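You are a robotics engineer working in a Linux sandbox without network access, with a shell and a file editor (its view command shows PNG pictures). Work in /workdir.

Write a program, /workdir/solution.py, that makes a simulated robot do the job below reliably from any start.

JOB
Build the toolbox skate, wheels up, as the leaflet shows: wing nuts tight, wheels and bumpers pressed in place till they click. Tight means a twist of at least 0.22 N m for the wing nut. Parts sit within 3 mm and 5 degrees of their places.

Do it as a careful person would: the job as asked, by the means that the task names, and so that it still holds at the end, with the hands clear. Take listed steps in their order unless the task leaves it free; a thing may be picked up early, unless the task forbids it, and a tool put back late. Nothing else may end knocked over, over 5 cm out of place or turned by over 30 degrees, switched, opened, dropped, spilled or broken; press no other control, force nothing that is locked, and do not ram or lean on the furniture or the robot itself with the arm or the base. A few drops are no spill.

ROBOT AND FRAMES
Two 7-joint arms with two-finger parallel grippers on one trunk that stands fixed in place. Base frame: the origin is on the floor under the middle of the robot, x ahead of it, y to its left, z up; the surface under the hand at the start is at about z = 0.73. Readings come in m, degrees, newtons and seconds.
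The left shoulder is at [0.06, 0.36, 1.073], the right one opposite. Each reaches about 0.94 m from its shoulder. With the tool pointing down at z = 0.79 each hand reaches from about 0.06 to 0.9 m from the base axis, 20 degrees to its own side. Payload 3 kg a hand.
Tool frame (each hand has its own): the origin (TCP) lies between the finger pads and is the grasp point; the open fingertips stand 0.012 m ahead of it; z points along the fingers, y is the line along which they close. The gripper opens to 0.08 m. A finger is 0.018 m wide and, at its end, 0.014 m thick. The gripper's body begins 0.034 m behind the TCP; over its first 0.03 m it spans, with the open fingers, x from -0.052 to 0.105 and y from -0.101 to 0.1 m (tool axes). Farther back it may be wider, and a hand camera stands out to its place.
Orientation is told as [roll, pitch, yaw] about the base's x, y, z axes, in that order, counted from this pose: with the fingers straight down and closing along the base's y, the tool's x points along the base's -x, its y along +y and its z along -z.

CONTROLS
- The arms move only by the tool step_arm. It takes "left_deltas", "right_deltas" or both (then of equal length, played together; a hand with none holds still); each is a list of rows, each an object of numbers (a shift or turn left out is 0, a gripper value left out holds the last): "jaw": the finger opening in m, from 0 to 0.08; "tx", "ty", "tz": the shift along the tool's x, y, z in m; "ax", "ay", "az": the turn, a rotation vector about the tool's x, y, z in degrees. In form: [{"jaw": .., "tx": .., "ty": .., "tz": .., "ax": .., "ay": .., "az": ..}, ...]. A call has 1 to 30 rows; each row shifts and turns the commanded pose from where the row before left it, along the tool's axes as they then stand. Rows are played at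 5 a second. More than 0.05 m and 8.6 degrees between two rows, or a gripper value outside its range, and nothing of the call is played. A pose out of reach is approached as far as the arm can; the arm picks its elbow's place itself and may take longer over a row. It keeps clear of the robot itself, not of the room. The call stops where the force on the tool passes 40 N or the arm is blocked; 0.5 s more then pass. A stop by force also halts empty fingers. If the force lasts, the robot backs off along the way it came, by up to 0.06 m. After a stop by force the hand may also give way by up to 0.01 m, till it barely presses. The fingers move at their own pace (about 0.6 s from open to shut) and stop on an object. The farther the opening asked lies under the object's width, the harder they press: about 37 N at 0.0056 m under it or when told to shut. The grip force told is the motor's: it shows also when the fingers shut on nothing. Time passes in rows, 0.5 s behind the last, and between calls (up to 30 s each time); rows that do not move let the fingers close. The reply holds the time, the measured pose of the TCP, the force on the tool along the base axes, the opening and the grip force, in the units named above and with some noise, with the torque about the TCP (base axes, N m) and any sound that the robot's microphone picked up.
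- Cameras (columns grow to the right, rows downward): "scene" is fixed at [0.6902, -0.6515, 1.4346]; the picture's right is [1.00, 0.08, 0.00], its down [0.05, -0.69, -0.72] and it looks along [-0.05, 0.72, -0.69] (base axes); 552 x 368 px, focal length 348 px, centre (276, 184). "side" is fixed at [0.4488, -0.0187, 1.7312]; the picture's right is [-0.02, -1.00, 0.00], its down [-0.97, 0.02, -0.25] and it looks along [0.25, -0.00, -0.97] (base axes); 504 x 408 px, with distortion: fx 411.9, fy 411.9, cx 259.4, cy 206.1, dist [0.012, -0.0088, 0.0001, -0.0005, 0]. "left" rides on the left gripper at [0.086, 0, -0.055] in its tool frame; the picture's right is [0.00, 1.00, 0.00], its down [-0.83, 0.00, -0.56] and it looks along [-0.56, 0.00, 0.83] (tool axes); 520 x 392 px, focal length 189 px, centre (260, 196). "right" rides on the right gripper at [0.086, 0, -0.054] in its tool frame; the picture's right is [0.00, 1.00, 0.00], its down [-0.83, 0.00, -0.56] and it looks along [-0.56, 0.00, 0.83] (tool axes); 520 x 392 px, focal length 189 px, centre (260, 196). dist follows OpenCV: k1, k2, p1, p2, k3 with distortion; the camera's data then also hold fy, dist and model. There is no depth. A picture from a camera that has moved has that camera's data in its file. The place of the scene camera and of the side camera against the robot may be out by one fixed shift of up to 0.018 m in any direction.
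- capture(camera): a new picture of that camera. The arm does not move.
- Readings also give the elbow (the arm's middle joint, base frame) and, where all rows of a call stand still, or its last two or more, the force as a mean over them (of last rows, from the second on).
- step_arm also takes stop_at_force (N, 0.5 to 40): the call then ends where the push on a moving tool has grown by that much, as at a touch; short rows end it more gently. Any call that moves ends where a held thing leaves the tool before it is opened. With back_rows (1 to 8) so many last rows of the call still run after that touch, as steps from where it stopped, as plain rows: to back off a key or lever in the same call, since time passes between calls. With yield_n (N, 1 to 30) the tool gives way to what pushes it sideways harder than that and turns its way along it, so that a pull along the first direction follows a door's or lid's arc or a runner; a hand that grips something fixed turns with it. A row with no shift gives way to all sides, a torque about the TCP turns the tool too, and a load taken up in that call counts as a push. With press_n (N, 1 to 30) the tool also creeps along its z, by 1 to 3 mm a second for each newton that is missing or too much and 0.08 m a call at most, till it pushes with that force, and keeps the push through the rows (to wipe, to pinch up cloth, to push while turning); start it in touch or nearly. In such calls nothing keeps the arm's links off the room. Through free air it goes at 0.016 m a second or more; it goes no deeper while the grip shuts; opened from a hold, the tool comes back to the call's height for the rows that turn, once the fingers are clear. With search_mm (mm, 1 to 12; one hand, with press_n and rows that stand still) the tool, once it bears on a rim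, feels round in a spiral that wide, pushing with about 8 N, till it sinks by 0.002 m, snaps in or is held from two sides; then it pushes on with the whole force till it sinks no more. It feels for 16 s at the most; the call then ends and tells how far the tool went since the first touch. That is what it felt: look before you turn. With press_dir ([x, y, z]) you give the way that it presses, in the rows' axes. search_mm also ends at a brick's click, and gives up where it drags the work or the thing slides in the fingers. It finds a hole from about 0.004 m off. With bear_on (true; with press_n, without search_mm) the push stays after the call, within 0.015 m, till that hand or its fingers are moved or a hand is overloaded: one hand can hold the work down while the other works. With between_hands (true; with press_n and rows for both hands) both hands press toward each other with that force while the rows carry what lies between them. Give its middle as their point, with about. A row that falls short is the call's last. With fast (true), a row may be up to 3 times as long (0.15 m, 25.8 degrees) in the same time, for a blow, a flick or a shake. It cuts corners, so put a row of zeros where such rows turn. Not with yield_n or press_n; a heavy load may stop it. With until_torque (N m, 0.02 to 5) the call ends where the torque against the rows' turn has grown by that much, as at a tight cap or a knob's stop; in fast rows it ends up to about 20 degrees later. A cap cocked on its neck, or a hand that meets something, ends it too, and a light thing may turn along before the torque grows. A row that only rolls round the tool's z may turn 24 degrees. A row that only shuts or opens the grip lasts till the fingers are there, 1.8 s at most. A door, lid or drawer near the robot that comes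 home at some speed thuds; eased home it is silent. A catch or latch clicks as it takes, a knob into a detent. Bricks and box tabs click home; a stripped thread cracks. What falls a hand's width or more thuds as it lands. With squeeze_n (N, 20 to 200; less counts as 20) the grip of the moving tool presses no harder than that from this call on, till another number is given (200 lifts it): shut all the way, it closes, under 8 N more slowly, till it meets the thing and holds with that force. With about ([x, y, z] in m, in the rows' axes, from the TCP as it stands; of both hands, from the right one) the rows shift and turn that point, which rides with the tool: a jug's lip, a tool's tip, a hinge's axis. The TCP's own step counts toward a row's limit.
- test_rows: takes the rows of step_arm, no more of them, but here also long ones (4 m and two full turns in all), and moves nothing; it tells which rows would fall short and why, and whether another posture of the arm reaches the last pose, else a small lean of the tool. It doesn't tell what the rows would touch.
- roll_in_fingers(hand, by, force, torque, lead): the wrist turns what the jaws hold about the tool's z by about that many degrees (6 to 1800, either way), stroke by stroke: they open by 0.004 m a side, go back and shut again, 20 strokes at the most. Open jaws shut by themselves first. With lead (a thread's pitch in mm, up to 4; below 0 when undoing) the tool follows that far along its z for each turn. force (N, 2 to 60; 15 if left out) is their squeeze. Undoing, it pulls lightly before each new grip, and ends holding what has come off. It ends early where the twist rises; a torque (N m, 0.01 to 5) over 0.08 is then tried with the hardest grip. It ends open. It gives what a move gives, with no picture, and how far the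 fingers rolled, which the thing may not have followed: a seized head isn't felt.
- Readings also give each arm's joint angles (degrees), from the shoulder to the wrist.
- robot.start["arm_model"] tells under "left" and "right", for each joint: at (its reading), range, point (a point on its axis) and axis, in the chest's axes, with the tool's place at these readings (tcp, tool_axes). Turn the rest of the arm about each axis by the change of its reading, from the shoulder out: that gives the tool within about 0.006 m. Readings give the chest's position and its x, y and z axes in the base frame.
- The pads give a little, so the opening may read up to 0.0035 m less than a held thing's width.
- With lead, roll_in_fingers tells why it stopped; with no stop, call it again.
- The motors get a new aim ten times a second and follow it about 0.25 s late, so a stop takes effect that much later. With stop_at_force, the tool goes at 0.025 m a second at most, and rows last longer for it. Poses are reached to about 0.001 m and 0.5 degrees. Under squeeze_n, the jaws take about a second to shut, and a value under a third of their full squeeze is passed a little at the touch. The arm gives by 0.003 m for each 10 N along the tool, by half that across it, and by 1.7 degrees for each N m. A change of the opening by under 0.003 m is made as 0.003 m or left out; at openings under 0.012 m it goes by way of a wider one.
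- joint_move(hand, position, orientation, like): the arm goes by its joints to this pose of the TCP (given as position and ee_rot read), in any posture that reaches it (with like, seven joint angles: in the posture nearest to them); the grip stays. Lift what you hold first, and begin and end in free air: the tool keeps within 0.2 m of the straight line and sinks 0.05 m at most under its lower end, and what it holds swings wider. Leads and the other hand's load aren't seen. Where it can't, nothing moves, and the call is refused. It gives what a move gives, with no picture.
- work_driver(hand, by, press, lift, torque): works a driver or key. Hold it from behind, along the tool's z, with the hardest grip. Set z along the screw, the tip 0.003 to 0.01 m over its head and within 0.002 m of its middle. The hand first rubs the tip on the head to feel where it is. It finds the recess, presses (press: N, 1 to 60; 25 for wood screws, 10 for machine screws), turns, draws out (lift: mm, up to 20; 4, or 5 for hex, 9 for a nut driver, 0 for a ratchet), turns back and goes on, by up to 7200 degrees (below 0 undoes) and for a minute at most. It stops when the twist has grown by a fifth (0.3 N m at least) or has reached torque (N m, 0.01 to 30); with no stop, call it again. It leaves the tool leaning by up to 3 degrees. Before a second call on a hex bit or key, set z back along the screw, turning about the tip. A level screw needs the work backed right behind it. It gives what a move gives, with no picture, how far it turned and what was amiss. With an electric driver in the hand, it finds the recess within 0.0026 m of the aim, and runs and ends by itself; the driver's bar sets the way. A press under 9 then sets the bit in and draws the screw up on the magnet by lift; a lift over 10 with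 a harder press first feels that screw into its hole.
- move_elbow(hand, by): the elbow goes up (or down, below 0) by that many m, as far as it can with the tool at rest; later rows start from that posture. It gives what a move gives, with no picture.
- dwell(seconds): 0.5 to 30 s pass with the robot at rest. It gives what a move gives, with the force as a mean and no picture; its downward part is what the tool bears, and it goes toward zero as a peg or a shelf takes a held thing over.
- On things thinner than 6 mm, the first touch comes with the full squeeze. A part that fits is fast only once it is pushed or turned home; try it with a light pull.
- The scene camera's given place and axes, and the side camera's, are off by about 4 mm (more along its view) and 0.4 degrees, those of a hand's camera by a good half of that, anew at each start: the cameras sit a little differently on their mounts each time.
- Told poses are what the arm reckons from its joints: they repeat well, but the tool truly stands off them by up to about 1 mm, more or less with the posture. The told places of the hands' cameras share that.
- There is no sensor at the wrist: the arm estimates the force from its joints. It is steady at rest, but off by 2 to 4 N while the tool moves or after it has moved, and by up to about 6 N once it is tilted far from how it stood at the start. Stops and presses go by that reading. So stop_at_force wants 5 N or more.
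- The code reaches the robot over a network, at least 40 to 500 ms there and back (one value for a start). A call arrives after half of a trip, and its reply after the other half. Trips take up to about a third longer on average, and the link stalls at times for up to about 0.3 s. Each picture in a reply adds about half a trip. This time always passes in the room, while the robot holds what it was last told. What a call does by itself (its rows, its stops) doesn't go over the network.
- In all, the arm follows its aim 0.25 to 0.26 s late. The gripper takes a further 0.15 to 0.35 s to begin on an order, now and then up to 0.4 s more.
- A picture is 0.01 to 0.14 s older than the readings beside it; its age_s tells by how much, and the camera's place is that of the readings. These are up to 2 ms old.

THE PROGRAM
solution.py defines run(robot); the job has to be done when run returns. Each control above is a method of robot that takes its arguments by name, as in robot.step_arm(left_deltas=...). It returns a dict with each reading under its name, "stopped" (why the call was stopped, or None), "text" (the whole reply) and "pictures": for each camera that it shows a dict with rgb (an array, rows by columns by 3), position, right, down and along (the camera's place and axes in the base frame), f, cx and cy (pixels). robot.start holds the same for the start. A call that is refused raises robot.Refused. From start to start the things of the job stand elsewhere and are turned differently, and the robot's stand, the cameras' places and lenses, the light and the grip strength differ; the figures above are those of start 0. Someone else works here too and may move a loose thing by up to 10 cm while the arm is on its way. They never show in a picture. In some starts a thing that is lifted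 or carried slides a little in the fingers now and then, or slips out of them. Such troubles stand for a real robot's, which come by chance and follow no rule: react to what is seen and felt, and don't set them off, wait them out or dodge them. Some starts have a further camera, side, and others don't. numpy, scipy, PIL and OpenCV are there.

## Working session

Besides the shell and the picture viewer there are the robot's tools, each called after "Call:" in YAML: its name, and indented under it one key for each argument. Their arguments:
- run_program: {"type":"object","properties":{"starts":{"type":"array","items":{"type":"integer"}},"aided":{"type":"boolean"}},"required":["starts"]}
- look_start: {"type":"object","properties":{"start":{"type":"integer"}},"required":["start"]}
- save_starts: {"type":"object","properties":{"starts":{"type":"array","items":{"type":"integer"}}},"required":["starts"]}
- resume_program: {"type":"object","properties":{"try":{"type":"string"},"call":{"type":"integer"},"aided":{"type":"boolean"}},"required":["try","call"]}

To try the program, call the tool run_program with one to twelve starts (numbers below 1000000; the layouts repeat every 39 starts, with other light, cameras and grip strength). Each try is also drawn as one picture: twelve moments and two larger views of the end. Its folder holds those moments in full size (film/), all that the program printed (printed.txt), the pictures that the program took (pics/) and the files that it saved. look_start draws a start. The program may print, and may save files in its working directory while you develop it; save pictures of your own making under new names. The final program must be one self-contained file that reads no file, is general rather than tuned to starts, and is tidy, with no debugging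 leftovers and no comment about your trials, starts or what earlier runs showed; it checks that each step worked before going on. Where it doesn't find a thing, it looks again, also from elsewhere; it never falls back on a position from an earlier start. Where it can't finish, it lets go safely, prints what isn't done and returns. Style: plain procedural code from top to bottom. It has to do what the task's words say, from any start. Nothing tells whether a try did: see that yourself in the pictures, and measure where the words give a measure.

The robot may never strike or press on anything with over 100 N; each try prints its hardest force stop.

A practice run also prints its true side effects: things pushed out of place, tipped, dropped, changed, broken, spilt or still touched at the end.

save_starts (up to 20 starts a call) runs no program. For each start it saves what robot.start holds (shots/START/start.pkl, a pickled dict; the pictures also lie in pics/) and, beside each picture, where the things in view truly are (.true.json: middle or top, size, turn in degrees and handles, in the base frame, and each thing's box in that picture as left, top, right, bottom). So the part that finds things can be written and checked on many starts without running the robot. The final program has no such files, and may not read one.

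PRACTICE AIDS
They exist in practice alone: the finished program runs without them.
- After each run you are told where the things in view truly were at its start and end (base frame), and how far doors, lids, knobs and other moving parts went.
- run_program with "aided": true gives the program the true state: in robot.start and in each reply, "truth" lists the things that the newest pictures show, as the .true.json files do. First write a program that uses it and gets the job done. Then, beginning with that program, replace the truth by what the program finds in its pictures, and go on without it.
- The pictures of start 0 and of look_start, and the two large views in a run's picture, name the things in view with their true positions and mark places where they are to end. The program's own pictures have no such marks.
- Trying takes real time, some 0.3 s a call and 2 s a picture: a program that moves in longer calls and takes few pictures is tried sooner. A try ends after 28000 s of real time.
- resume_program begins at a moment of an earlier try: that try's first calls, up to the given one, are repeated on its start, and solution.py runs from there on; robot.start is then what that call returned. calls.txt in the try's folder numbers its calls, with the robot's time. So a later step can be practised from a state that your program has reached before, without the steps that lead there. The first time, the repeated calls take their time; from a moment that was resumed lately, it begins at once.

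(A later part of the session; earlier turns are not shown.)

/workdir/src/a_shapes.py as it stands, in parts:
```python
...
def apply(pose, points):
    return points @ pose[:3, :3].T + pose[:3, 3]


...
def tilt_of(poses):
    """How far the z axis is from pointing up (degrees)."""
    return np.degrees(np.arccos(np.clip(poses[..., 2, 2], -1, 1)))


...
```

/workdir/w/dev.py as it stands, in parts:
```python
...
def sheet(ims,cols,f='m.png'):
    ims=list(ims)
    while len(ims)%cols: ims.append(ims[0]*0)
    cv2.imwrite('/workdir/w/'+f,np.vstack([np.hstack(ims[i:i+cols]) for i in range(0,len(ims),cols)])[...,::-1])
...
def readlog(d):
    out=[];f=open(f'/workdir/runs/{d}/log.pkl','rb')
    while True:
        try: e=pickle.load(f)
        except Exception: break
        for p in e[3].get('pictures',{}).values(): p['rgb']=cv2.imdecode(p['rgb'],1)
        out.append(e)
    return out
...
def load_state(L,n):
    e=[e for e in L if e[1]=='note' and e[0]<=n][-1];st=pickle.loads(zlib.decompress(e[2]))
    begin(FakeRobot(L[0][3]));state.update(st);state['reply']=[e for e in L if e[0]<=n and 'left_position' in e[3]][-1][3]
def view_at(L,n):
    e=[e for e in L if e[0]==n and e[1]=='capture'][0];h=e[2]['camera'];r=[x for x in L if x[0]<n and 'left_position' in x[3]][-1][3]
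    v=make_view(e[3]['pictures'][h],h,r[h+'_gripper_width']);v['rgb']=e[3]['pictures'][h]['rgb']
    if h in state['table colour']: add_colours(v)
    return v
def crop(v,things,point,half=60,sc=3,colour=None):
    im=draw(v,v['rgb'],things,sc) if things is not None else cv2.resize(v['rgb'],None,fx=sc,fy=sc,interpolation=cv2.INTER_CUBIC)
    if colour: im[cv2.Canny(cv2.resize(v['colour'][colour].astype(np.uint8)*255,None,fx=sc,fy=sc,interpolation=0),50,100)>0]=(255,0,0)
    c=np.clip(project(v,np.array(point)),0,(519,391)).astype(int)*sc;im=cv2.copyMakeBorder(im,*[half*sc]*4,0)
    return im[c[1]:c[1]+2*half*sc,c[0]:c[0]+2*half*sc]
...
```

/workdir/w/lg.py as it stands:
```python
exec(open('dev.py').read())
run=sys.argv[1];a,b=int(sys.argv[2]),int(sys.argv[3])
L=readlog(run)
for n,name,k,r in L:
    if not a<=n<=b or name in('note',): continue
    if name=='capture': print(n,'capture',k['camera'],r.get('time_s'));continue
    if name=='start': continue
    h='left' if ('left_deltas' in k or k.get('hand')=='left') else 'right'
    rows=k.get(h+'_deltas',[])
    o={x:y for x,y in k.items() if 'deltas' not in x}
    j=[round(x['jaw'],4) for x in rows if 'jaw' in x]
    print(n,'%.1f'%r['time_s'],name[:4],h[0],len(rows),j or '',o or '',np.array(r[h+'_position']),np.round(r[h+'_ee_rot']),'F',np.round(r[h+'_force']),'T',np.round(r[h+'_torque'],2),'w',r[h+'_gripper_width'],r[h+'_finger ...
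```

```bash
cd /workdir/w; grep -n "PLAN bumper" ../runs/014_start66/notes.txt | head -1; awk '/PLAN bumper/{p=1} p' ../runs/014_start66/notes.txt | grep -v "elbow\|unw" | cut -c1-170
```

```text
247:412 1294s PLAN bumper right 1 5 1.87 [0.884 -0.434 0.737]
412 1294s PLAN bumper right 1 5 1.87 [0.884 -0.434 0.737]
414 1302s refind bumper 0.92 [-1.6 0.2 0.1] 8.03
417 1310s grip bumper 28.60 36.40 [0.4 -0.1 -0.6]
420 1319s in hand bumper 0.24 [-0.0 0.1 0.0 0.0 -0.0 0.0] 0.67 [3.1 -0.1 -3.4 0.0 -20.5 0.0]
420 1319s deck [0.9 0.2] [-0.0 2.2 -0.0]
422 1321s in hand bumper 0.67 [0.0 0.2 -0.0 -0.0 -0.1 0.0] 0.65 [0.0 0.3 -0.0 -0.0 -0.5 0.0]
422 1321s deck [0.9 0.4] [0.2 1.9 0.1]
426 1328s bumper over 9.56 32.90
427 1333s search [1.1 -1.3 1.7] stopped in row 1 (right hand): it sank and bears again, or is held fro 
428 1336s press 22 1.16  [1.1 1.3 1.0]
429 1339s press 30 -3.54  [0.3 1.5 5.4]
430 1342s press 36 -4.24  [-0.5 1.2 5.0]
431 1344s pulled 1.10 [4.6 2.8 -3.5]
433 1346s deck [1.0 0.4] [0.3 1.8 -0.1]
433 1346s seat bumper 0.88 [0.8 -1.7 0.0]
433 1346s PLAN bumper right None 16 9.48 [0.930 -0.357 0.737]
436 1360s refind bumper 0.91 [-0.9 0.6 0.1] 7.83
438 1366s grip bumper 28.10 34.80 [0.6 0.6 0.3]
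443 1384s set down bumper False 0.38
448 1395s spot bumper [0.448 -0.043 0.737] 0.96
448 1395s PLAN bumper right 2 1 1.32 [0.449 -0.043 0.737]
450 1401s refind bumper 0.98 [0.1 0.3 -0.0] 7.84
452 1407s grip bumper 28.10 36.20 [-0.1 -0.5 -0.3]
454 1411s in hand bumper 0.33 [0.0 -0.2 0.0 0.0 0.0 0.0] 0.56 [-0.9 -0.0 2.5 -0.0 2.3 -0.0]
454 1411s deck [0.9 0.2] [0.5 1.8 0.1]
458 1418s bumper over 12.43 28.20
459 1422s search [-0.2 -0.3 3.9] stopped in row 1 (right hand): it sank and bears again, or is held fro 
460 1424s press 22 2.13 snap [-0.1 -1.4 3.1]
462 1427s deck [0.9 0.3] [0.4 1.7 0.3]
462 1427s seat bumper 0.93 [-0.0 0.4 -0.0]
462 1427s PLAN bumper right 3 1 2.08 [0.620 -0.393 0.737]
464 1434s refind bumper 0.97 [-0.1 0.3 0.0] 0.13
466 1440s grip bumper 28.60 35.40 [-0.7 0.2 -0.7]
468 1446s in hand bumper 0.24 [0.0 0.1 0.0 0.0 0.0 -0.0] 0.54 [3.5 0.1 -4.2 0.0 -21.7 0.0]
468 1446s deck [1.0 0.2] [0.5 1.8 -0.1]
470 1449s in hand bumper 0.51 [-0.0 -0.2 -0.0 0.0 -0.1 0.0] 0.71 [2.8 0.0 -5.3 0.0 -11.2 0.0]
470 1449s deck [1.0 0.2] [0.8 2.6 0.2]
472 1451s in hand bumper 0.68 [0.0 0.1 -0.0 -0.0 0.0 0.0] 0.69 [0.0 0.1 -0.0 -0.0 0.4 0.0]
472 1451s deck [1.0 0.3] [1.0 1.8 0.2]
476 1459s bumper over 4.50 32.80
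477 1462s press 22 -1.40  [0.3 1.1 0.8]
478 1465s press 30 -4.40  [-1.7 -0.8 3.5]
479 1468s press 36 -10.30  [1.1 0.6 2.2]
480 1469s pulled 3.50 [1.7 1.2 -0.6]
483 1472s in hand bumper 0.40 [-0.0 -0.4 -0.0 0.0 0.0 0.0] 0.75 [-1.9 -0.2 11.9 -0.0 3.1 0.0]
483 1472s deck [1.0 0.3] [0.9 2.1 0.3]
483 1472s FAILED the bumper has slid too far in the fingers
485 1480s in hand bumper 0.70 [0.0 0.0 0.0 -0.0 0.2 -0.0] 0.99 [0.0 0.1 1.4 0.0 -8.0 0.0]
487 1486s set down bumper False 4.76
492 1496s spot bumper [0.465 -0.030 0.737] 0.96
492 1496s PLAN bumper right 3 1 1.99 [0.792 -0.376 0.737]
495 1505s refind bumper 0.94 [-0.5 0.2 0.0] 8.05
497 1510s grip bumper 28.10 36.20 [-0.2 0.2 0.2]
499 1515s in hand bumper 0.56 [0.0 -0.4 0.0 0.0 0.1 -0.0] 0.67 [0.9 -0.2 -0.1 0.0 -0.9 0.0]
499 1515s deck [1.0 0.2] [0.8 1.8 -0.1]
501 1520s bumper over 11.25 28.20
502 1524s search [-0.8 -0.6 1.5] stopped in row 1 (right hand): it sank and bears again, or is held fro 
503 1527s press 22 1.35  [1.6 1.3 3.2]
504 1530s press 30 -2.15 snap [4.2 1.8 -2.0]
506 1533s deck [1.0 0.2] [0.9 2.0 0.0]
506 1533s seat bumper 0.93 [-0.1 -0.4 0.0]
506 1533s PLAN bumper left 0 1 2.22 [0.465 -0.029 0.737]
510 1546s refind bumper 0.97 [-1.3 -1.1 -0.0] 11.81
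512 1552s grip bumper 28.80 36.20 [0.6 0.7 -0.9]
514 1558s in hand bumper 0.28 [0.0 -0.2 0.0 0.0 -0.0 0.0] 0.55 [0.9 0.0 1.5 0.0 -0.7 0.0]
514 1558s deck [1.0 0.2] [-0.4 0.7 0.0]
516 1564s bumper over 1.62 33.00
517 1566s press 22 1.62  [0.8 1.4 0.8]
518 1570s press 30 -0.98  [1.1 0.8 1.8]
519 1574s press 36 -1.48  [-0.4 1.0 0.9]
520 1575s pulled 2.10 [-2.4 0.1 -1.2]
523 1578s in hand bumper 0.29 [0.0 -0.8 0.0 0.0 0.0 -0.0] 0.72 [0.7 -0.2 1.7 -0.0 -2.3 -0.0]
523 1578s deck [1.0 0.2] [-0.6 0.6 0.0]
525 1584s bumper over 8.91 33.00
526 1590s search [2.2 1.2 0.8] stopped in row 1 (left hand): it sank and bears again, or is held from 
527 1592s press 22 0.81  [0.3 -0.2 -0.7]
528 1596s press 30 0.71  [-3.7 1.5 3.5]
529 1599s press 36 0.71  [-3.6 0.0 2.7]
530 1601s pulled 2.20 [0.4 -0.7 -2.4]
533 1604s in hand bumper 0.52 [0.0 -0.1 0.0 0.0 -0.3 0.0] 0.72 [0.6 0.0 -1.2 -0.0 -5.5 -0.0]
533 1604s deck [1.0 0.1] [-0.5 0.4 -0.0]
535 1606s in hand bumper 0.73 [-0.0 0.0 -0.0 -0.0 -0.0 0.0] 0.76 [-0.7 0.1 1.0 -0.0 1.7 0.0]
535 1606s deck [1.0 0.1] [-0.6 0.4 -0.0]
537 1610s bumper over 10.39 33.00
538 1616s search [1.7 1.1 1.7] stopped in row 1 (left hand): it sank and bears again, or is held from 
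539 1619s press 22 0.99  [1.1 0.5 -0.4]
540 1622s press 30 -0.41  [0.2 0.4 3.7]
541 1626s press 36 -0.71  [-2.7 0.8 4.8]
542 1627s pulled 1.30 [-0.7 -0.2 -3.1]
544 1630s deck [1.0 0.2] [-0.5 0.1 -0.0]
544 1630s seat bumper 0.95 [0.4 0.5 0.0]
```

```bash
cd /workdir/w; for r in 014_start2 014_start5 014_start56 014_start62 014_start63 014_start74; do echo == $r; grep "grip bumper\|bumper over\|press\|pulled\|search\|FAILED" ../runs/$r/notes.txt | awk '/grip bumper/{p=1} p' | cut -c1-130; done
```

```text
== 014_start2
438 1310s grip bumper 29.50 36.00 [-0.1 -0.7 -0.5]
442 1318s bumper over 10.03 32.80
443 1321s search [-0.8 -1.0 1.6] stopped in row 1 (right hand): it sank and bears again, or is held fro 
444 1324s press 22 0.53 snap [1.2 -0.9 -3.7]
449 1338s FAILED the bumper is not where it was seen
458 1359s grip bumper 29.50 34.00 [-0.1 -0.4 -0.5]
463 1370s bumper over 9.45 29.50
464 1373s search [0.8 0.6 1.1] stopped in row 1 (left hand): it sank and bears again, or is held from 
465 1375s press 22 1.15  [-0.3 2.8 3.2]
466 1378s press 30 -0.45 snap [-2.2 3.0 4.6]
473 1395s grip bumper 29.30 35.60 [0.0 -0.1 -0.7]
478 1408s bumper over 10.29 29.30
479 1412s search [0.5 1.2 1.6] stopped in row 1 (right hand): it sank and bears again, or is held fro 
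480 1414s press 22 1.59  [2.3 0.8 -2.0]
481 1417s press 30 -0.81 snap [1.7 1.5 -1.8]
487 1430s grip bumper 29.00 35.50 [0.2 0.5 -0.7]
491 1439s bumper over 10.37 32.20
492 1442s search [-0.7 0.5 2.2] stopped in row 1 (right hand): it sank and bears again, or is held fro 
493 1444s press 22 2.07  [0.5 -0.5 2.5]
494 1446s press 30 0.87 snap [0.8 -1.1 0.7]
== 014_start5
353 1044s grip bumper 28.80 43.40 [1.0 0.5 -0.6]
358 1058s bumper over 1.51 32.80
359 1060s press 22 0.11 snap [4.3 -3.4 1.6]
365 1077s grip bumper 28.30 42.90 [0.5 0.3 -0.4]
370 1087s bumper over 9.80 31.90
371 1095s search [-1.0 -0.7 2.1] stopped in row 1 (left hand): it sank and bears again, or is held from 
372 1097s press 22 0.80 snap [2.1 0.2 -3.1]
380 1120s grip bumper 28.30 43.70 [-0.2 -0.4 -0.2]
384 1129s bumper over 2.12 32.20
385 1131s press 22 0.92 snap [-1.7 0.4 0.8]
392 1144s grip bumper 28.60 43.70 [-0.1 0.5 -0.0]
399 1159s bumper over 10.54 32.50
400 1163s search [0.2 -0.5 1.6] stopped in row 1 (right hand): it sank and bears again, or is held fro 
401 1166s press 22 1.54  [-0.8 -0.2 4.5]
402 1169s press 30 -1.46 snap [-0.2 1.2 -0.4]
== 014_start56
381 987s grip bumper 29.20 30.10 [0.7 0.2 -0.5]
388 1000s bumper over 9.45 29.20
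389 1004s search [1.8 0.8 1.0] stopped in row 1 (left hand): it sank and bears again, or is held from 
390 1006s press 22 -0.65 snap [-0.2 0.2 -0.5]
396 1020s grip bumper 29.20 29.80 [0.6 0.3 -1.0]
400 1027s bumper over 1.43 32.80
401 1030s press 22 -0.27 snap [-0.3 -1.6 0.4]
407 1040s grip bumper 28.80 30.10 [0.1 0.6 -0.7]
411 1050s bumper over 1.87 32.20
412 1052s press 22 0.37 snap [-0.3 -0.7 2.7]
420 1070s grip bumper 28.80 29.10 [0.4 -0.2 -0.6]
428 1086s bumper over 0.45 32.40
429 1089s press 22 0.35  [-0.7 0.0 2.5]
430 1092s press 30 -0.95 snap [0.5 1.0 1.3]
== 014_start62
405 1133s grip bumper 29.70 26.00 [0.5 -0.2 -0.1]
412 1145s bumper over 1.73 33.00
413 1148s press 22 -3.37 snap [3.4 2.4 2.3]
421 1170s grip bumper 29.70 25.60 [0.8 -0.2 -0.6]
426 1182s bumper over 12.67 29.70
427 1188s search [-2.9 0.4 4.9] stopped in row 1 (left hand): it sank and bears again, or is held from 
428 1190s press 22 0.47  [-1.4 -0.6 3.8]
429 1193s press 30 0.17  [-2.0 0.2 4.6]
430 1196s press 36 -0.03  [-5.9 -1.1 4.2]
431 1198s pulled 0.50 [-2.8 -1.4 -0.9]
445 1225s grip bumper 29.40 27.30 [0.7 0.0 -0.0]
446 1229s FAILED stopped in row 16 (left hand): the held thing left the tool; the comma
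455 1248s grip bumper 29.40 26.50 [0.8 0.3 0.3]
460 1259s bumper over 12.32 33.00
461 1264s search [-3.0 -1.3 1.0] stopped in row 1 (left hand): it sank and bears again, or is held from snap
469 1283s grip bumper 28.80 27.00 [0.2 0.5 0.4]
473 1291s bumper over 1.59 32.40
474 1294s press 22 0.19 snap [-1.1 0.1 2.6]
== 014_start63
350 1072s grip bumper 29.50 29.60 [-0.3 -0.6 0.2]
354 1083s bumper over 2.70 32.20
355 1086s press 22 0.80 snap [1.4 -0.3 0.8]
361 1099s grip bumper 30.10 29.80 [0.5 0.2 0.1]
366 1113s bumper over 8.40 32.30
367 1123s search [0.1 1.7 0.5] stopped in row 1 (right hand): it sank and bears again, or is held fro 
368 1126s press 22 -0.60 snap [1.2 0.1 -1.7]
374 1140s grip bumper 29.90 29.80 [0.1 0.8 -0.7]
380 1155s bumper over 2.06 32.70
381 1158s press 22 -1.04 snap [2.1 1.0 -2.6]
390 1183s grip bumper 29.80 29.10 [0.3 -0.1 -0.0]
394 1192s bumper over 9.01 32.70
395 1197s search [-0.9 -1.1 0.2] stopped in row 1 (left hand): it sank and bears again, or is held from 
396 1200s press 22 -1.29 snap [0.6 0.7 -2.0]
== 014_start74
387 1132s grip bumper 30.30 26.70 [0.3 0.1 0.2]
394 1146s bumper over 10.90 30.60
395 1152s search [-0.8 1.3 3.2] stopped in row 1 (left hand): it sank and bears again, or is held from 
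396 1154s press 22 -0.90 snap [-1.0 -0.1 1.8]
402 1171s grip bumper 30.00 27.90 [0.5 -0.1 -0.6]
408 1181s bumper over 12.41 32.70
409 1193s search [1.9 0.4 6.4] stopped in row 1 (left hand): it sank and bears again, or is held from 
412 1195s FAILED the bumper has slid too far in the fingers
427 1234s grip bumper 29.70 27.30 [0.2 0.1 0.3]
431 1241s bumper over 11.59 32.40
432 1244s search [-0.8 0.4 2.8] stopped in row 1 (left hand): it sank and bears again, or is held from 
433 1247s press 22 2.59  [-2.5 -0.4 4.5]
434 1250s press 30 1.19 snap [-2.1 1.0 0.2]
442 1270s grip bumper 30.00 28.00 [0.3 -0.3 0.3]
446 1280s bumper over 2.37 32.40
447 1282s press 22 0.37 snap [0.5 -0.8 1.4]
453 1294s grip bumper 30.30 26.40 [0.5 0.4 0.1]
459 1308s bumper over 10.08 33.00
460 1312s search [-1.5 -0.6 1.6] stopped in row 1 (right hand): it sank and bears again, or is held fro 
461 1314s press 22 1.38  [1.7 -0.4 0.6]
462 1318s press 30 -3.32  [-3.1 -0.8 2.9]
463 1321s press 36 -4.12 snap [-1.9 2.2 1.5]
```

```bash
cd /workdir/w; python3 lg.py 014_start66 474 481 | cut -c1-330; echo; python3 lg.py 014_start2 216 226 | cut -c1-330; echo; python3 - <<'E'
exec(open('dev.py').read())
L=readlog('014_start66')
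for e in L:
    if e[0] in (477,478,479) and e[1]=='step_arm': print(e[3]['stopped'])
L=readlog('014_start2')
for e in L:
    if e[0] in (222,) and e[1]=='step_arm': print(e[3]['stopped'])
E
for r in ../runs/014_*; do echo $r $(awk '/grip wheel/{p=1} /grip bumper/{p=0} p' $r/notes.txt | grep "press" | awk '{printf "%s:%s%s ", $4,$5,($6=="snap"?"S":"")}'); done
```

```text
474 1454.1 step r 1   [ 0.581  -0.2191  0.7797] [  0.  41. -90.] F [-0.  0.  2.] T [ 0.16 -0.11 -0.02] w 0.0286 35.9 J   
475 1455.2 step r 1   [ 0.5816 -0.2207  0.7804] [ -0.  41. -90.] F [-0.  1. -0.] T [-0.08  0.18 -0.04] w 0.0286 35.7 J   
476 1458.7 step r 12  {'stop_at_force': 13} [ 0.5812 -0.2204  0.7681] [  0.  41. -90.] F [-1.  1.  1.] T [-0.07  0.01 -0.22] w 0.0328 35.5 J  stopped in row 12 (right hand): the force on the tool changed by as much as was asked; the 
477 1461.9 step r 17  {'stop_at_force': 22} [ 0.5816 -0.2189  0.7622] [  0.  41. -90.] F [0. 1. 1.] T [-0.07  0.13  0.17] w 0.0323 36.0 J  stopped in row 11 (right hand): the force on the tool changed by as much as was asked; the 
478 1465.0 step r 13  {'stop_at_force': 30} [ 0.5808 -0.221   0.7592] [ -0.  41. -90.] F [-2. -1.  4.] T [-0.16  0.03  0.14] w 0.0323 36.0 J  stopped in row 11 (right hand): the force on the tool changed by as much as was asked; the 
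479 1467.6 step r 11  {'stop_at_force': 36} [ 0.5812 -0.2212  0.7533] [  0.  40. -90.] F [1. 1. 2.] T [-0.02  0.11 -0.09] w 0.0322 36.2 J  stopped in row 9 (right hand): the force on the tool passed its limit at 86 N (the reading 
480 1469.1 step r 3   [ 0.5806 -0.221   0.7568] [ -0.  40. -90.] F [ 2.  1. -1.] T [-0.05  0.2  -0.24] w 0.0322 36.2 J   
481 1470.9 step r 4   [ 0.5813 -0.2192  0.7935] [ -0.  41. -90.] F [ 1.  0. -2.] T [ 0.09  0.3  -0.05] w 0.0322 35.5 J   

216 655.2 step r 12  {'stop_at_force': 10} [0.4597 0.0959 0.7441] [  0.  -0. 135.] F [0. 2. 2.] T [-0.28 -0.02  0.04] w 0.0293 0.1 J   
217 656.5 step r 1 [0.0]  [0.4594 0.0959 0.7445] [  0.  -0. 135.] F [1. 1. 0.] T [-0.17  0.01  0.  ] w 0.016 35.7 J   
218 659.7 step r 13   [0.6047 0.0436 0.7778] [ -0.   0. 165.] F [ 2.  2. -3.] T [-0.3   0.   -0.05] w 0.016 36.2 J   
219 661.1 move r 0  {'hand': 'right', 'by': 0.3} [0.6043 0.0439 0.7773] [ -0.   0. 165.] F [ 1.  1. -1.] T [-0.3  -0.17 -0.02] w 0.016 36.1 J   
220 capture right None
221 662.4 step r 1   [0.6034 0.0425 0.7703] [  0.   0. 165.] F [ 2.  0. -3.] T [-0.18  0.08  0.05] w 0.016 36.1 J   
222 664.1 step r 9  {'stop_at_force': 6} [0.6046 0.0437 0.7662] [ -0.   0. 165.] F [ 2.  0. -2.] T [-0.12 -0.01 -0.05] w 0.0153 35.7 J  stopped in row 6 (right hand): the force on the tool passed its limit at 40 N (the reading 
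223 670.9 step r 1  {'press_n': 8, 'search_mm': 3, 'press_dir': [-0.00349065141522361, 0.0034906301489807763, 0.9999878153526973]} [0.6039 0.0441 0.7642] [ -1.   0. 165.] F [ 3.  0. -0.] T [-0.11  0.12  0.  ] w 0.0151 36.0 J  stopped in row 1 (right hand): it sank and bears again, or is held from two sides; the com 
224 676.1 step r 23  {'press_n': 6} [0.6048 0.0438 0.7634] [ -0.   0. -15.] F [-1. -2.  6.] T [-0.3   0.1   0.08] w 0.0151 36.4 J   
225 677.7 step r 5   [0.6048 0.0438 0.7635] [ -0.   0. -15.] F [  7.   2. -10.] T [-0.19  0.02  0.05] w 0.0151 36.1 J   
226 679.4 step r 1 [0.042]  [0.6048 0.0439 0.7635] [ -0.   0. -15.] F [ 2.  1. -0.] T [-0.25  0.1   0.05] w 0.0421 0.1 J   

stopped in row 11 (right hand): the force on the tool changed by as much as was asked; the commanded pose now lies on the row's line, as far along as the tool got
stopped in row 11 (right hand): the force on the tool changed by as much as was asked; the commanded pose now lies on the row's line, as far along as the tool got
stopped in row 9 (right hand): the force on the tool passed its limit at 86 N (the readings are from after the stop); the commanded pose is now the measured one
stopped in row 6 (right hand): the force on the tool passed its limit at 40 N (the readings are from after the stop); the commanded pose is now the measured one
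../runs/014_start2 22:0.60S 22:1.18S 22:1.24S 22:1.45S
../runs/014_start3
../runs/014_start5 22:1.38S 22:1.48S 22:1.33S 22:1.24S
../runs/014_start56 22:1.47S 22:1.34S 22:0.70S 22:0.67S
../runs/014_start62 22:0.91S 22:1.48S 22:1.58S
../runs/014_start63 22:1.66S 22:1.33S 22:1.53S 22:1.72S
../runs/014_start66 22:1.02S 22:1.55S 22:1.11S
../runs/014_start74 22:1.94S 22:1.62S 22:1.13S 22:1.28S
```

```bash
cd /workdir/w; for r in 014_start56 014_start66; do echo == $r; grep -B16 -A12 "did not get tight" ../runs/$r/notes.txt | cut -c1-150; done
```

```text
== 014_start56
114 293s tight 0.50
115 294s tight 0.33
116 296s tight 0.59
117 297s tight 0.88
119 299s deck [0.8 0.6] [-2.3 0.4 0.9]
119 299s seat wing nut 0.75 [-0.8 0.3 0.0]
119 299s PLAN wing nut right 3 0 1.40 [0.703 -0.157 0.739]
121 308s unwind [-74.3 -7.8 34.3 140.5 6.3 45.9 -34.8]
122 310s unwound [-39.4 -6.2 -0.4 140.5 0.1 45.5 -30.1]
124 314s refind wing nut 0.77 [-0.5 1.1 0.0] 0.05
126 318s grip wing nut 16.00 30.10 [-0.3 -0.2 0.0]
128 324s in hand wing nut 0.71 [-0.2 -0.6 0.2 0.0 0.0 0.7] 0.71 [-1.0 -0.6 0.7 0.0 0.4 0.7]
128 324s deck [0.9 0.2] [-1.9 0.5 0.1]
131 327s nut over 9.24
132 332s nut turned None 8.84 [-1.7 -5.4 5.3]
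133 334s pulled 0.10 [4.8 -0.4 -10.9]
136 343s FAILED the wing nut did not get tight
139 349s elbow -28.82 [-2.0 38.0 45.0 107.3 -35.0 49.7 -159.4]
140 350s elbow -6.73 [27.2 28.7 12.4 108.9 -8.7 43.4 -175.6] [-0.1 0.4 0.6]
141 350s spot wing nut [0.548 0.035 0.739] 0.39
146 362s elbow 31.16 [77.2 44.8 -40.8 106.8 41.1 44.4 73.7]
147 364s elbow 13.90 [58.2 37.0 -19.7 108.6 19.3 37.8 86.5] [0.2 0.4 -0.6]
148 364s tumbled 0.23 0.80 [551.4 35.2 758.9] 0.58
148 364s PLAN wing nut right 3 0 0.68 [0.551 0.035 0.759]
150 368s refind wing nut 0.80 [-0.3 0.1 0.0] 0.04
152 372s grip wing nut 16.00 29.90 [-0.3 0.5 0.0]
153 374s pulled 0.10 [1.6 5.2 -13.5]
159 383s stroke 178.80 7.38 -0.13 16.00 [-0.4 -1.6 0.4] False
161 390s stroke 179.90 6.75 -0.10 16.00 [-0.8 -1.2 0.2] False
== 014_start66
173 561s elbow -34.16 [-11.5 54.1 37.7 94.9 -43.3 46.3 -104.1]
174 563s elbow -16.99 [3.8 47.3 19.4 96.6 -22.5 39.7 -115.1] [-0.2 0.7 0.0]
175 563s in hand wing nut 0.77 [0.1 0.3 0.2 0.0 0.0 -0.7] 0.78 [-0.5 0.3 0.7 0.0 0.2 -0.7]
175 563s deck [0.7 0.6] [0.5 1.4 0.4]
178 569s nut over 9.40
179 574s nut turned None 7.20 [-3.0 1.9 5.4]
180 576s pulled 0.10 [5.1 5.3 -11.2]
183 586s stroke 183.00 7.02 -0.07 14.70 [-1.3 0.7 0.0] False
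185 594s stroke 179.80 6.39 0.02 14.70 [-1.1 0.9 -0.1] False
187 602s stroke 180.00 5.77 0.02 14.70 [-1.6 1.5 1.2] False
189 609s stroke 179.70 5.14 0.33 14.70 [-0.9 -0.5 0.6] False
191 617s stroke 180.20 4.52 -0.04 14.70 [-1.0 1.4 0.3] False
193 625s stroke 180.10 3.89 0.09 14.70 [0.5 -0.5 1.2] False
195 632s stroke 180.20 3.27 0.18 14.70 [-1.7 2.3 1.2] False
197 640s stroke 179.60 2.64 0.11 14.70 [0.8 1.9 0.2] False
199 650s stroke 180.40 2.02 0.09 2.10 [-2.2 -3.1 5.3] False
201 658s FAILED the wing nut did not get tight
204 666s elbow -25.06 [-8.9 40.7 35.5 97.2 -29.2 51.8 -161.3]
205 668s elbow -8.89 [9.4 35.2 13.7 98.3 -10.7 47.9 -172.0] [0.3 0.1 -0.4]
206 668s spot wing nut [0.685 -0.115 0.739] 0.53
211 683s elbow 31.55 [54.3 49.3 -38.0 96.3 38.9 48.1 79.0]
212 685s elbow 12.61 [35.9 42.2 -16.1 97.9 16.1 42.0 91.5] [0.2 -0.5 0.8]
213 685s tumbled 0.33 0.51 [686.1 -114.4 754.3] 17.42
213 685s PLAN wing nut right 1 0 4.33 [0.686 -0.114 0.754]
215 691s refind wing nut 0.62 [-2.1 1.3 -0.2] 6.24
218 698s grip wing nut 15.90 36.20 [-0.2 -0.0 -0.5]
219 700s pulled 0.50 [-0.2 3.8 -16.2]
224 713s stroke 158.30 3.02 0.16 15.80 [-1.6 0.3 1.4] False
226 723s stroke 180.30 2.39 0.17 15.80 [-2.8 -1.1 2.3] False
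```

```bash
cd /workdir/w; python3 lg.py 014_start56 129 136 | cut -c1-250; echo; python3 lg.py 014_start66 192 201 | cut -c1-250; echo;  python3 lg.py 014_start66 217 236 | cut -c1-250; sed -n '/^21[0-9] /,/^24[0-9] /p' ../runs/014_start66/notes.txt | cut -c1-130 | head -30; grep -A8 "^20[0-9].*PLAN" ../runs/014_start2/notes.txt | cut -c1-150|tail -22
```

```text
129 324.6 step r 1   [0.5526 0.0357 0.7709] [ -0.  -0. 165.] F [0. 0. 1.] T [-0.12  0.08 -0.06] w 0.016 29.3 J   
130 325.4 step r 1   [0.5515 0.0347 0.7694] [  0.   0. 165.] F [-0. -0. -0.] T [ 0.01  0.05 -0.02] w 0.016 29.6 J   
131 327.3 step r 9  {'stop_at_force': 6} [0.5517 0.0355 0.7652] [  0.   0. 165.] F [-1.  0.  1.] T [-0.14 -0.03  0.15] w 0.015 30.4 J  stopped in row 7 (right hand): the force on the tool changed by as much as was asked; the  
132 332.5 step r 23  {'press_n': 6} [0.5518 0.0356 0.7648] [  0.   0. -15.] F [-2. -5.  5.] T [-0.15 -0.05 -0.07] w 0.0148 30.1 J   
133 334.0 step r 5   [0.5518 0.0356 0.7649] [  0.   0. -15.] F [  5.  -0. -11.] T [-0.1  -0.13 -0.09] w 0.0148 30.1 J   
134 336.0 step r 1 [0.042]  [0.5518 0.0356 0.7649] [  0.   0. -15.] F [ 0. -1.  1.] T [-0.11 -0.07 -0.09] w 0.0418 0.1 J   
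135 340.1 step r 11 [0.042, 0]  [0.5524 0.0354 0.7721] [ -0.  -0. 165.] F [-1. -2.  3.] T [-0.22  0.07  0.  ] w 0.0024 29.9 J   
136 342.6 step r 6 [0.042]  [0.5517 0.0366 0.8149] [ -0.  -0. 165.] F [-0.  2.  1.] T [-0.17 -0.18 -0.14] w 0.0424 0.0 J   

192 621.9 step r 11 [0.042, 0]  [ 0.6852 -0.1153  0.7664] [ -0.   1. 147.] F [ 2. -1.  1.] T [-0.08  0.32  0.25] w 0.0147 36.3 J   
193 624.6 step r 9  {'until_torque': 0.5} [ 0.6849 -0.1149  0.7659] [  0.  -0. -33.] F [ 0. -0.  1.] T [-0.17  0.57  0.09] w 0.0147 36.0 J   
194 629.5 step r 11 [0.042, 0]  [ 0.6856 -0.1158  0.7658] [ -0.   1. 147.] F [-0. -1.  1.] T [-0.31  0.36  0.09] w 0.0147 35.6 J   
195 632.3 step r 9  {'until_torque': 0.5} [ 0.6845 -0.1144  0.7652] [  0.  -1. -34.] F [-2.  2.  1.] T [-0.27  0.43  0.18] w 0.0147 36.6 J   
196 637.0 step r 11 [0.042, 0]  [ 0.685  -0.1148  0.7649] [ -0.   1. 147.] F [ 0.  0. -0.] T [-0.01  0.16  0.09] w 0.0147 36.2 J   
197 639.5 step r 8  {'until_torque': 0.5} [ 0.6849 -0.1148  0.7645] [  0.  -1. -33.] F [1. 2. 0.] T [-0.18  0.32  0.11] w 0.0147 36.0 J   
198 644.2 step r 11 [0.042, 0]  [ 0.6854 -0.1152  0.7649] [ -0.   1. 147.] F [ 1. -1.  0.] T [-0.15  0.34 -0.01] w 0.0147 35.9 J   
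199 650.2 step r 23  {'until_torque': 0.5} [ 0.6859 -0.1156  0.7676] [  0.  -1. -34.] F [-2. -3.  5.] T [0.01 0.44 0.09] w 0.0021 36.4 J   
200 655.5 step r 11 [0.042, 0]  [ 0.6864 -0.1156  0.7674] [ -0.   1. 147.] F [ 2. -1.  5.] T [-0.19  0.18  0.05] w 0.0021 35.9 J   
201 658.3 step r 5 [0.042]  [ 0.6853 -0.1153  0.8093] [ -0.   1. 147.] F [2. 1. 0.] T [ 0.03  0.38 -0.09] w 0.0421 0.0 J   

217 696.4 step r 11  {'stop_at_force': 10} [ 0.6828 -0.112   0.7587] [ -3. -16. -34.] F [1. 2. 2.] T [-0.29  0.19  0.01] w 0.0294 0.0 J   
218 697.9 step r 1 [0.0]  [ 0.6828 -0.1121  0.7586] [ -3. -16. -33.] F [0. 2. 2.] T [-0.38  0.07 -0.14] w 0.0159 36.2 J   
219 699.9 step r 5   [ 0.6809 -0.1133  0.7591] [ -3. -15. -33.] F [ -0.   4. -16.] T [-0.31  0.44  0.  ] w 0.0159 35.9 J   
220 702.9 step r 1 [0.042]  [ 0.6823 -0.1128  0.7592] [ -3. -15. -33.] F [3. 2. 1.] T [-0.02  0.5  -0.11] w 0.0419 0.0 J   
221 704.4 step r 2   [ 0.6856 -0.1139  0.7668] [ -1.  -0. -33.] F [ 2.  1. -0.] T [-0.19  0.51  0.03] w 0.0419 0.0 J   
222 705.5 step r 1   [ 0.6858 -0.1151  0.7594] [  0.  -0. -33.] F [2. 1. 1.] T [-0.24  0.22  0.03] w 0.0419 0.1 J   
223 710.0 step r 11 [0.042, 0]  [ 0.6854 -0.1159  0.759 ] [ -0.   0. 147.] F [ 0. -0.  1.] T [-0.24  0.45  0.16] w 0.0158 36.5 J   
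224 712.7 step r 8  {'until_torque': 0.5} [ 0.6839 -0.1149  0.7585] [  0.   0. -11.] F [-2.  0.  1.] T [-0.03  0.52  0.16] w 0.0158 36.1 J   
225 717.5 step r 11 [0.042, 0]  [ 0.6856 -0.1154  0.7585] [  0.   0. 169.] F [ 2. -1.  2.] T [-0.18  0.36  0.12] w 0.0158 35.9 J   
226 723.1 step r 23  {'until_torque': 0.5} [ 0.6839 -0.1151  0.7581] [  0.   0. -12.] F [-3. -1.  2.] T [-0.05  0.54  0.17] w 0.0158 36.0 J   
227 728.4 step r 11 [0.042, 0]  [ 0.6859 -0.1156  0.7579] [ -0.   0. 168.] F [1. 1. 1.] T [-0.13  0.4   0.  ] w 0.0158 35.8 J   
228 731.9 step r 23  {'until_torque': 0.5} [ 0.685  -0.1156  0.7584] [  0.   0. 112.] F [3. 1. 0.] T [-0.06  0.57  0.14] w 0.0152 35.8 J  stopped in row 9 (right hand): the torque grew by the amount asked; the commanded pose is  
229 733.7 step r 4   [ 0.6849 -0.1151  0.7584] [  0.   0. 105.] F [2. 2. 0.] T [-0.01  0.35  0.45] w 0.0157 36.1 J   
230 735.5 step r 4   [ 0.6848 -0.1151  0.7584] [ 0. -0. 97.] F [ 3. -0.  0.] T [-0.15  0.51  0.51] w 0.0159 35.6 J   
231 737.2 step r 4   [ 0.6848 -0.1151  0.7584] [ 0. -0. 90.] F [4. 0. 1.] T [-0.17  0.19  0.6 ] w 0.0159 36.1 J   
232 739.1 step r 4   [ 0.6848 -0.1151  0.7584] [ 0. -0. 82.] F [2. 1. 4.] T [0.08 0.46 0.94] w 0.0162 36.5 J   
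233 741.7 step r 6 [0.042]  [ 0.6856 -0.1154  0.8034] [ 0. -0. 80.] F [1. 1. 0.] T [-0.16  0.19  0.1 ] w 0.0422 0.0 J   
234 746.7 step r 13 [0.047]  [ 0.4621 -0.4216  0.7983] [ 0. 16. 18.] F [4. 2. 1.] T [-0.15  0.41  0.15] w 0.0472 0.0 J   
235 capture right None
236 750.9 step r 12  {'stop_at_force': 10} [ 0.4618 -0.4198  0.7462] [ 0. 16. 18.] F [2. 2. 2.] T [-0.28  0.26  0.24] w 0.0472 0.0 J   
211 683s elbow 31.55 [54.3 49.3 -38.0 96.3 38.9 48.1 79.0]
212 685s elbow 12.61 [35.9 42.2 -16.1 97.9 16.1 42.0 91.5] [0.2 -0.5 0.8]
213 685s tumbled 0.33 0.51 [686.1 -114.4 754.3] 17.42
213 685s PLAN wing nut right 1 0 4.33 [0.686 -0.114 0.754]
215 691s refind wing nut 0.62 [-2.1 1.3 -0.2] 6.24
218 698s grip wing nut 15.90 36.20 [-0.2 -0.0 -0.5]
219 700s pulled 0.50 [-0.2 3.8 -16.2]
224 713s stroke 158.30 3.02 0.16 15.80 [-1.6 0.3 1.4] False
226 723s stroke 180.30 2.39 0.17 15.80 [-2.8 -1.1 2.3] False
228 732s stroke 179.70 1.77 0.14 15.20 [2.8 1.0 0.0] True
229 734s tight 0.45
230 736s tight 0.51
231 737s tight 0.60
232 739s tight 0.94
233 742s PLAN wing nut right None 16 6.69 [0.462 -0.420 0.740]
235 747s refind wing nut 0.81 [-0.1 0.1 -0.0] 0.09
237 753s grip wing nut 34.50 36.20 [-0.4 0.4 -0.4]
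239 759s in hand wing nut 0.78 [1.0 0.2 -0.0 -0.0 0.0 -0.1] 0.79 [1.2 0.2 -0.4 -0.0 1.2 0.2]
241 765s set down wing nut True -0.13
```

```bash
cd /workdir/w; cat > t20.py <<'E'
exec(open('dev.py').read())
ims=[]
for a in sys.argv[1:]:
    d,ns=a.split(':');L=readlog(d)
    for n in map(int,ns.split(',')):
        load_state(L,n);v=view_at(L,n)
        c=crop(v,None,apply(v['tool'],np.array([0,0,.005])),55,3).copy();cv2.putText(c,'%s:%d tilt %.0f'%(d[9:],n,180-tilt_of(v['tool'])),(5,18),0,.55,(255,255,0),2);ims.append(c)
sheet(ims,4)
E
python3 t20.py 014_start66:420,422,454,468,470,472,499,514,523,533,483,485
```

```text
(no output)
```

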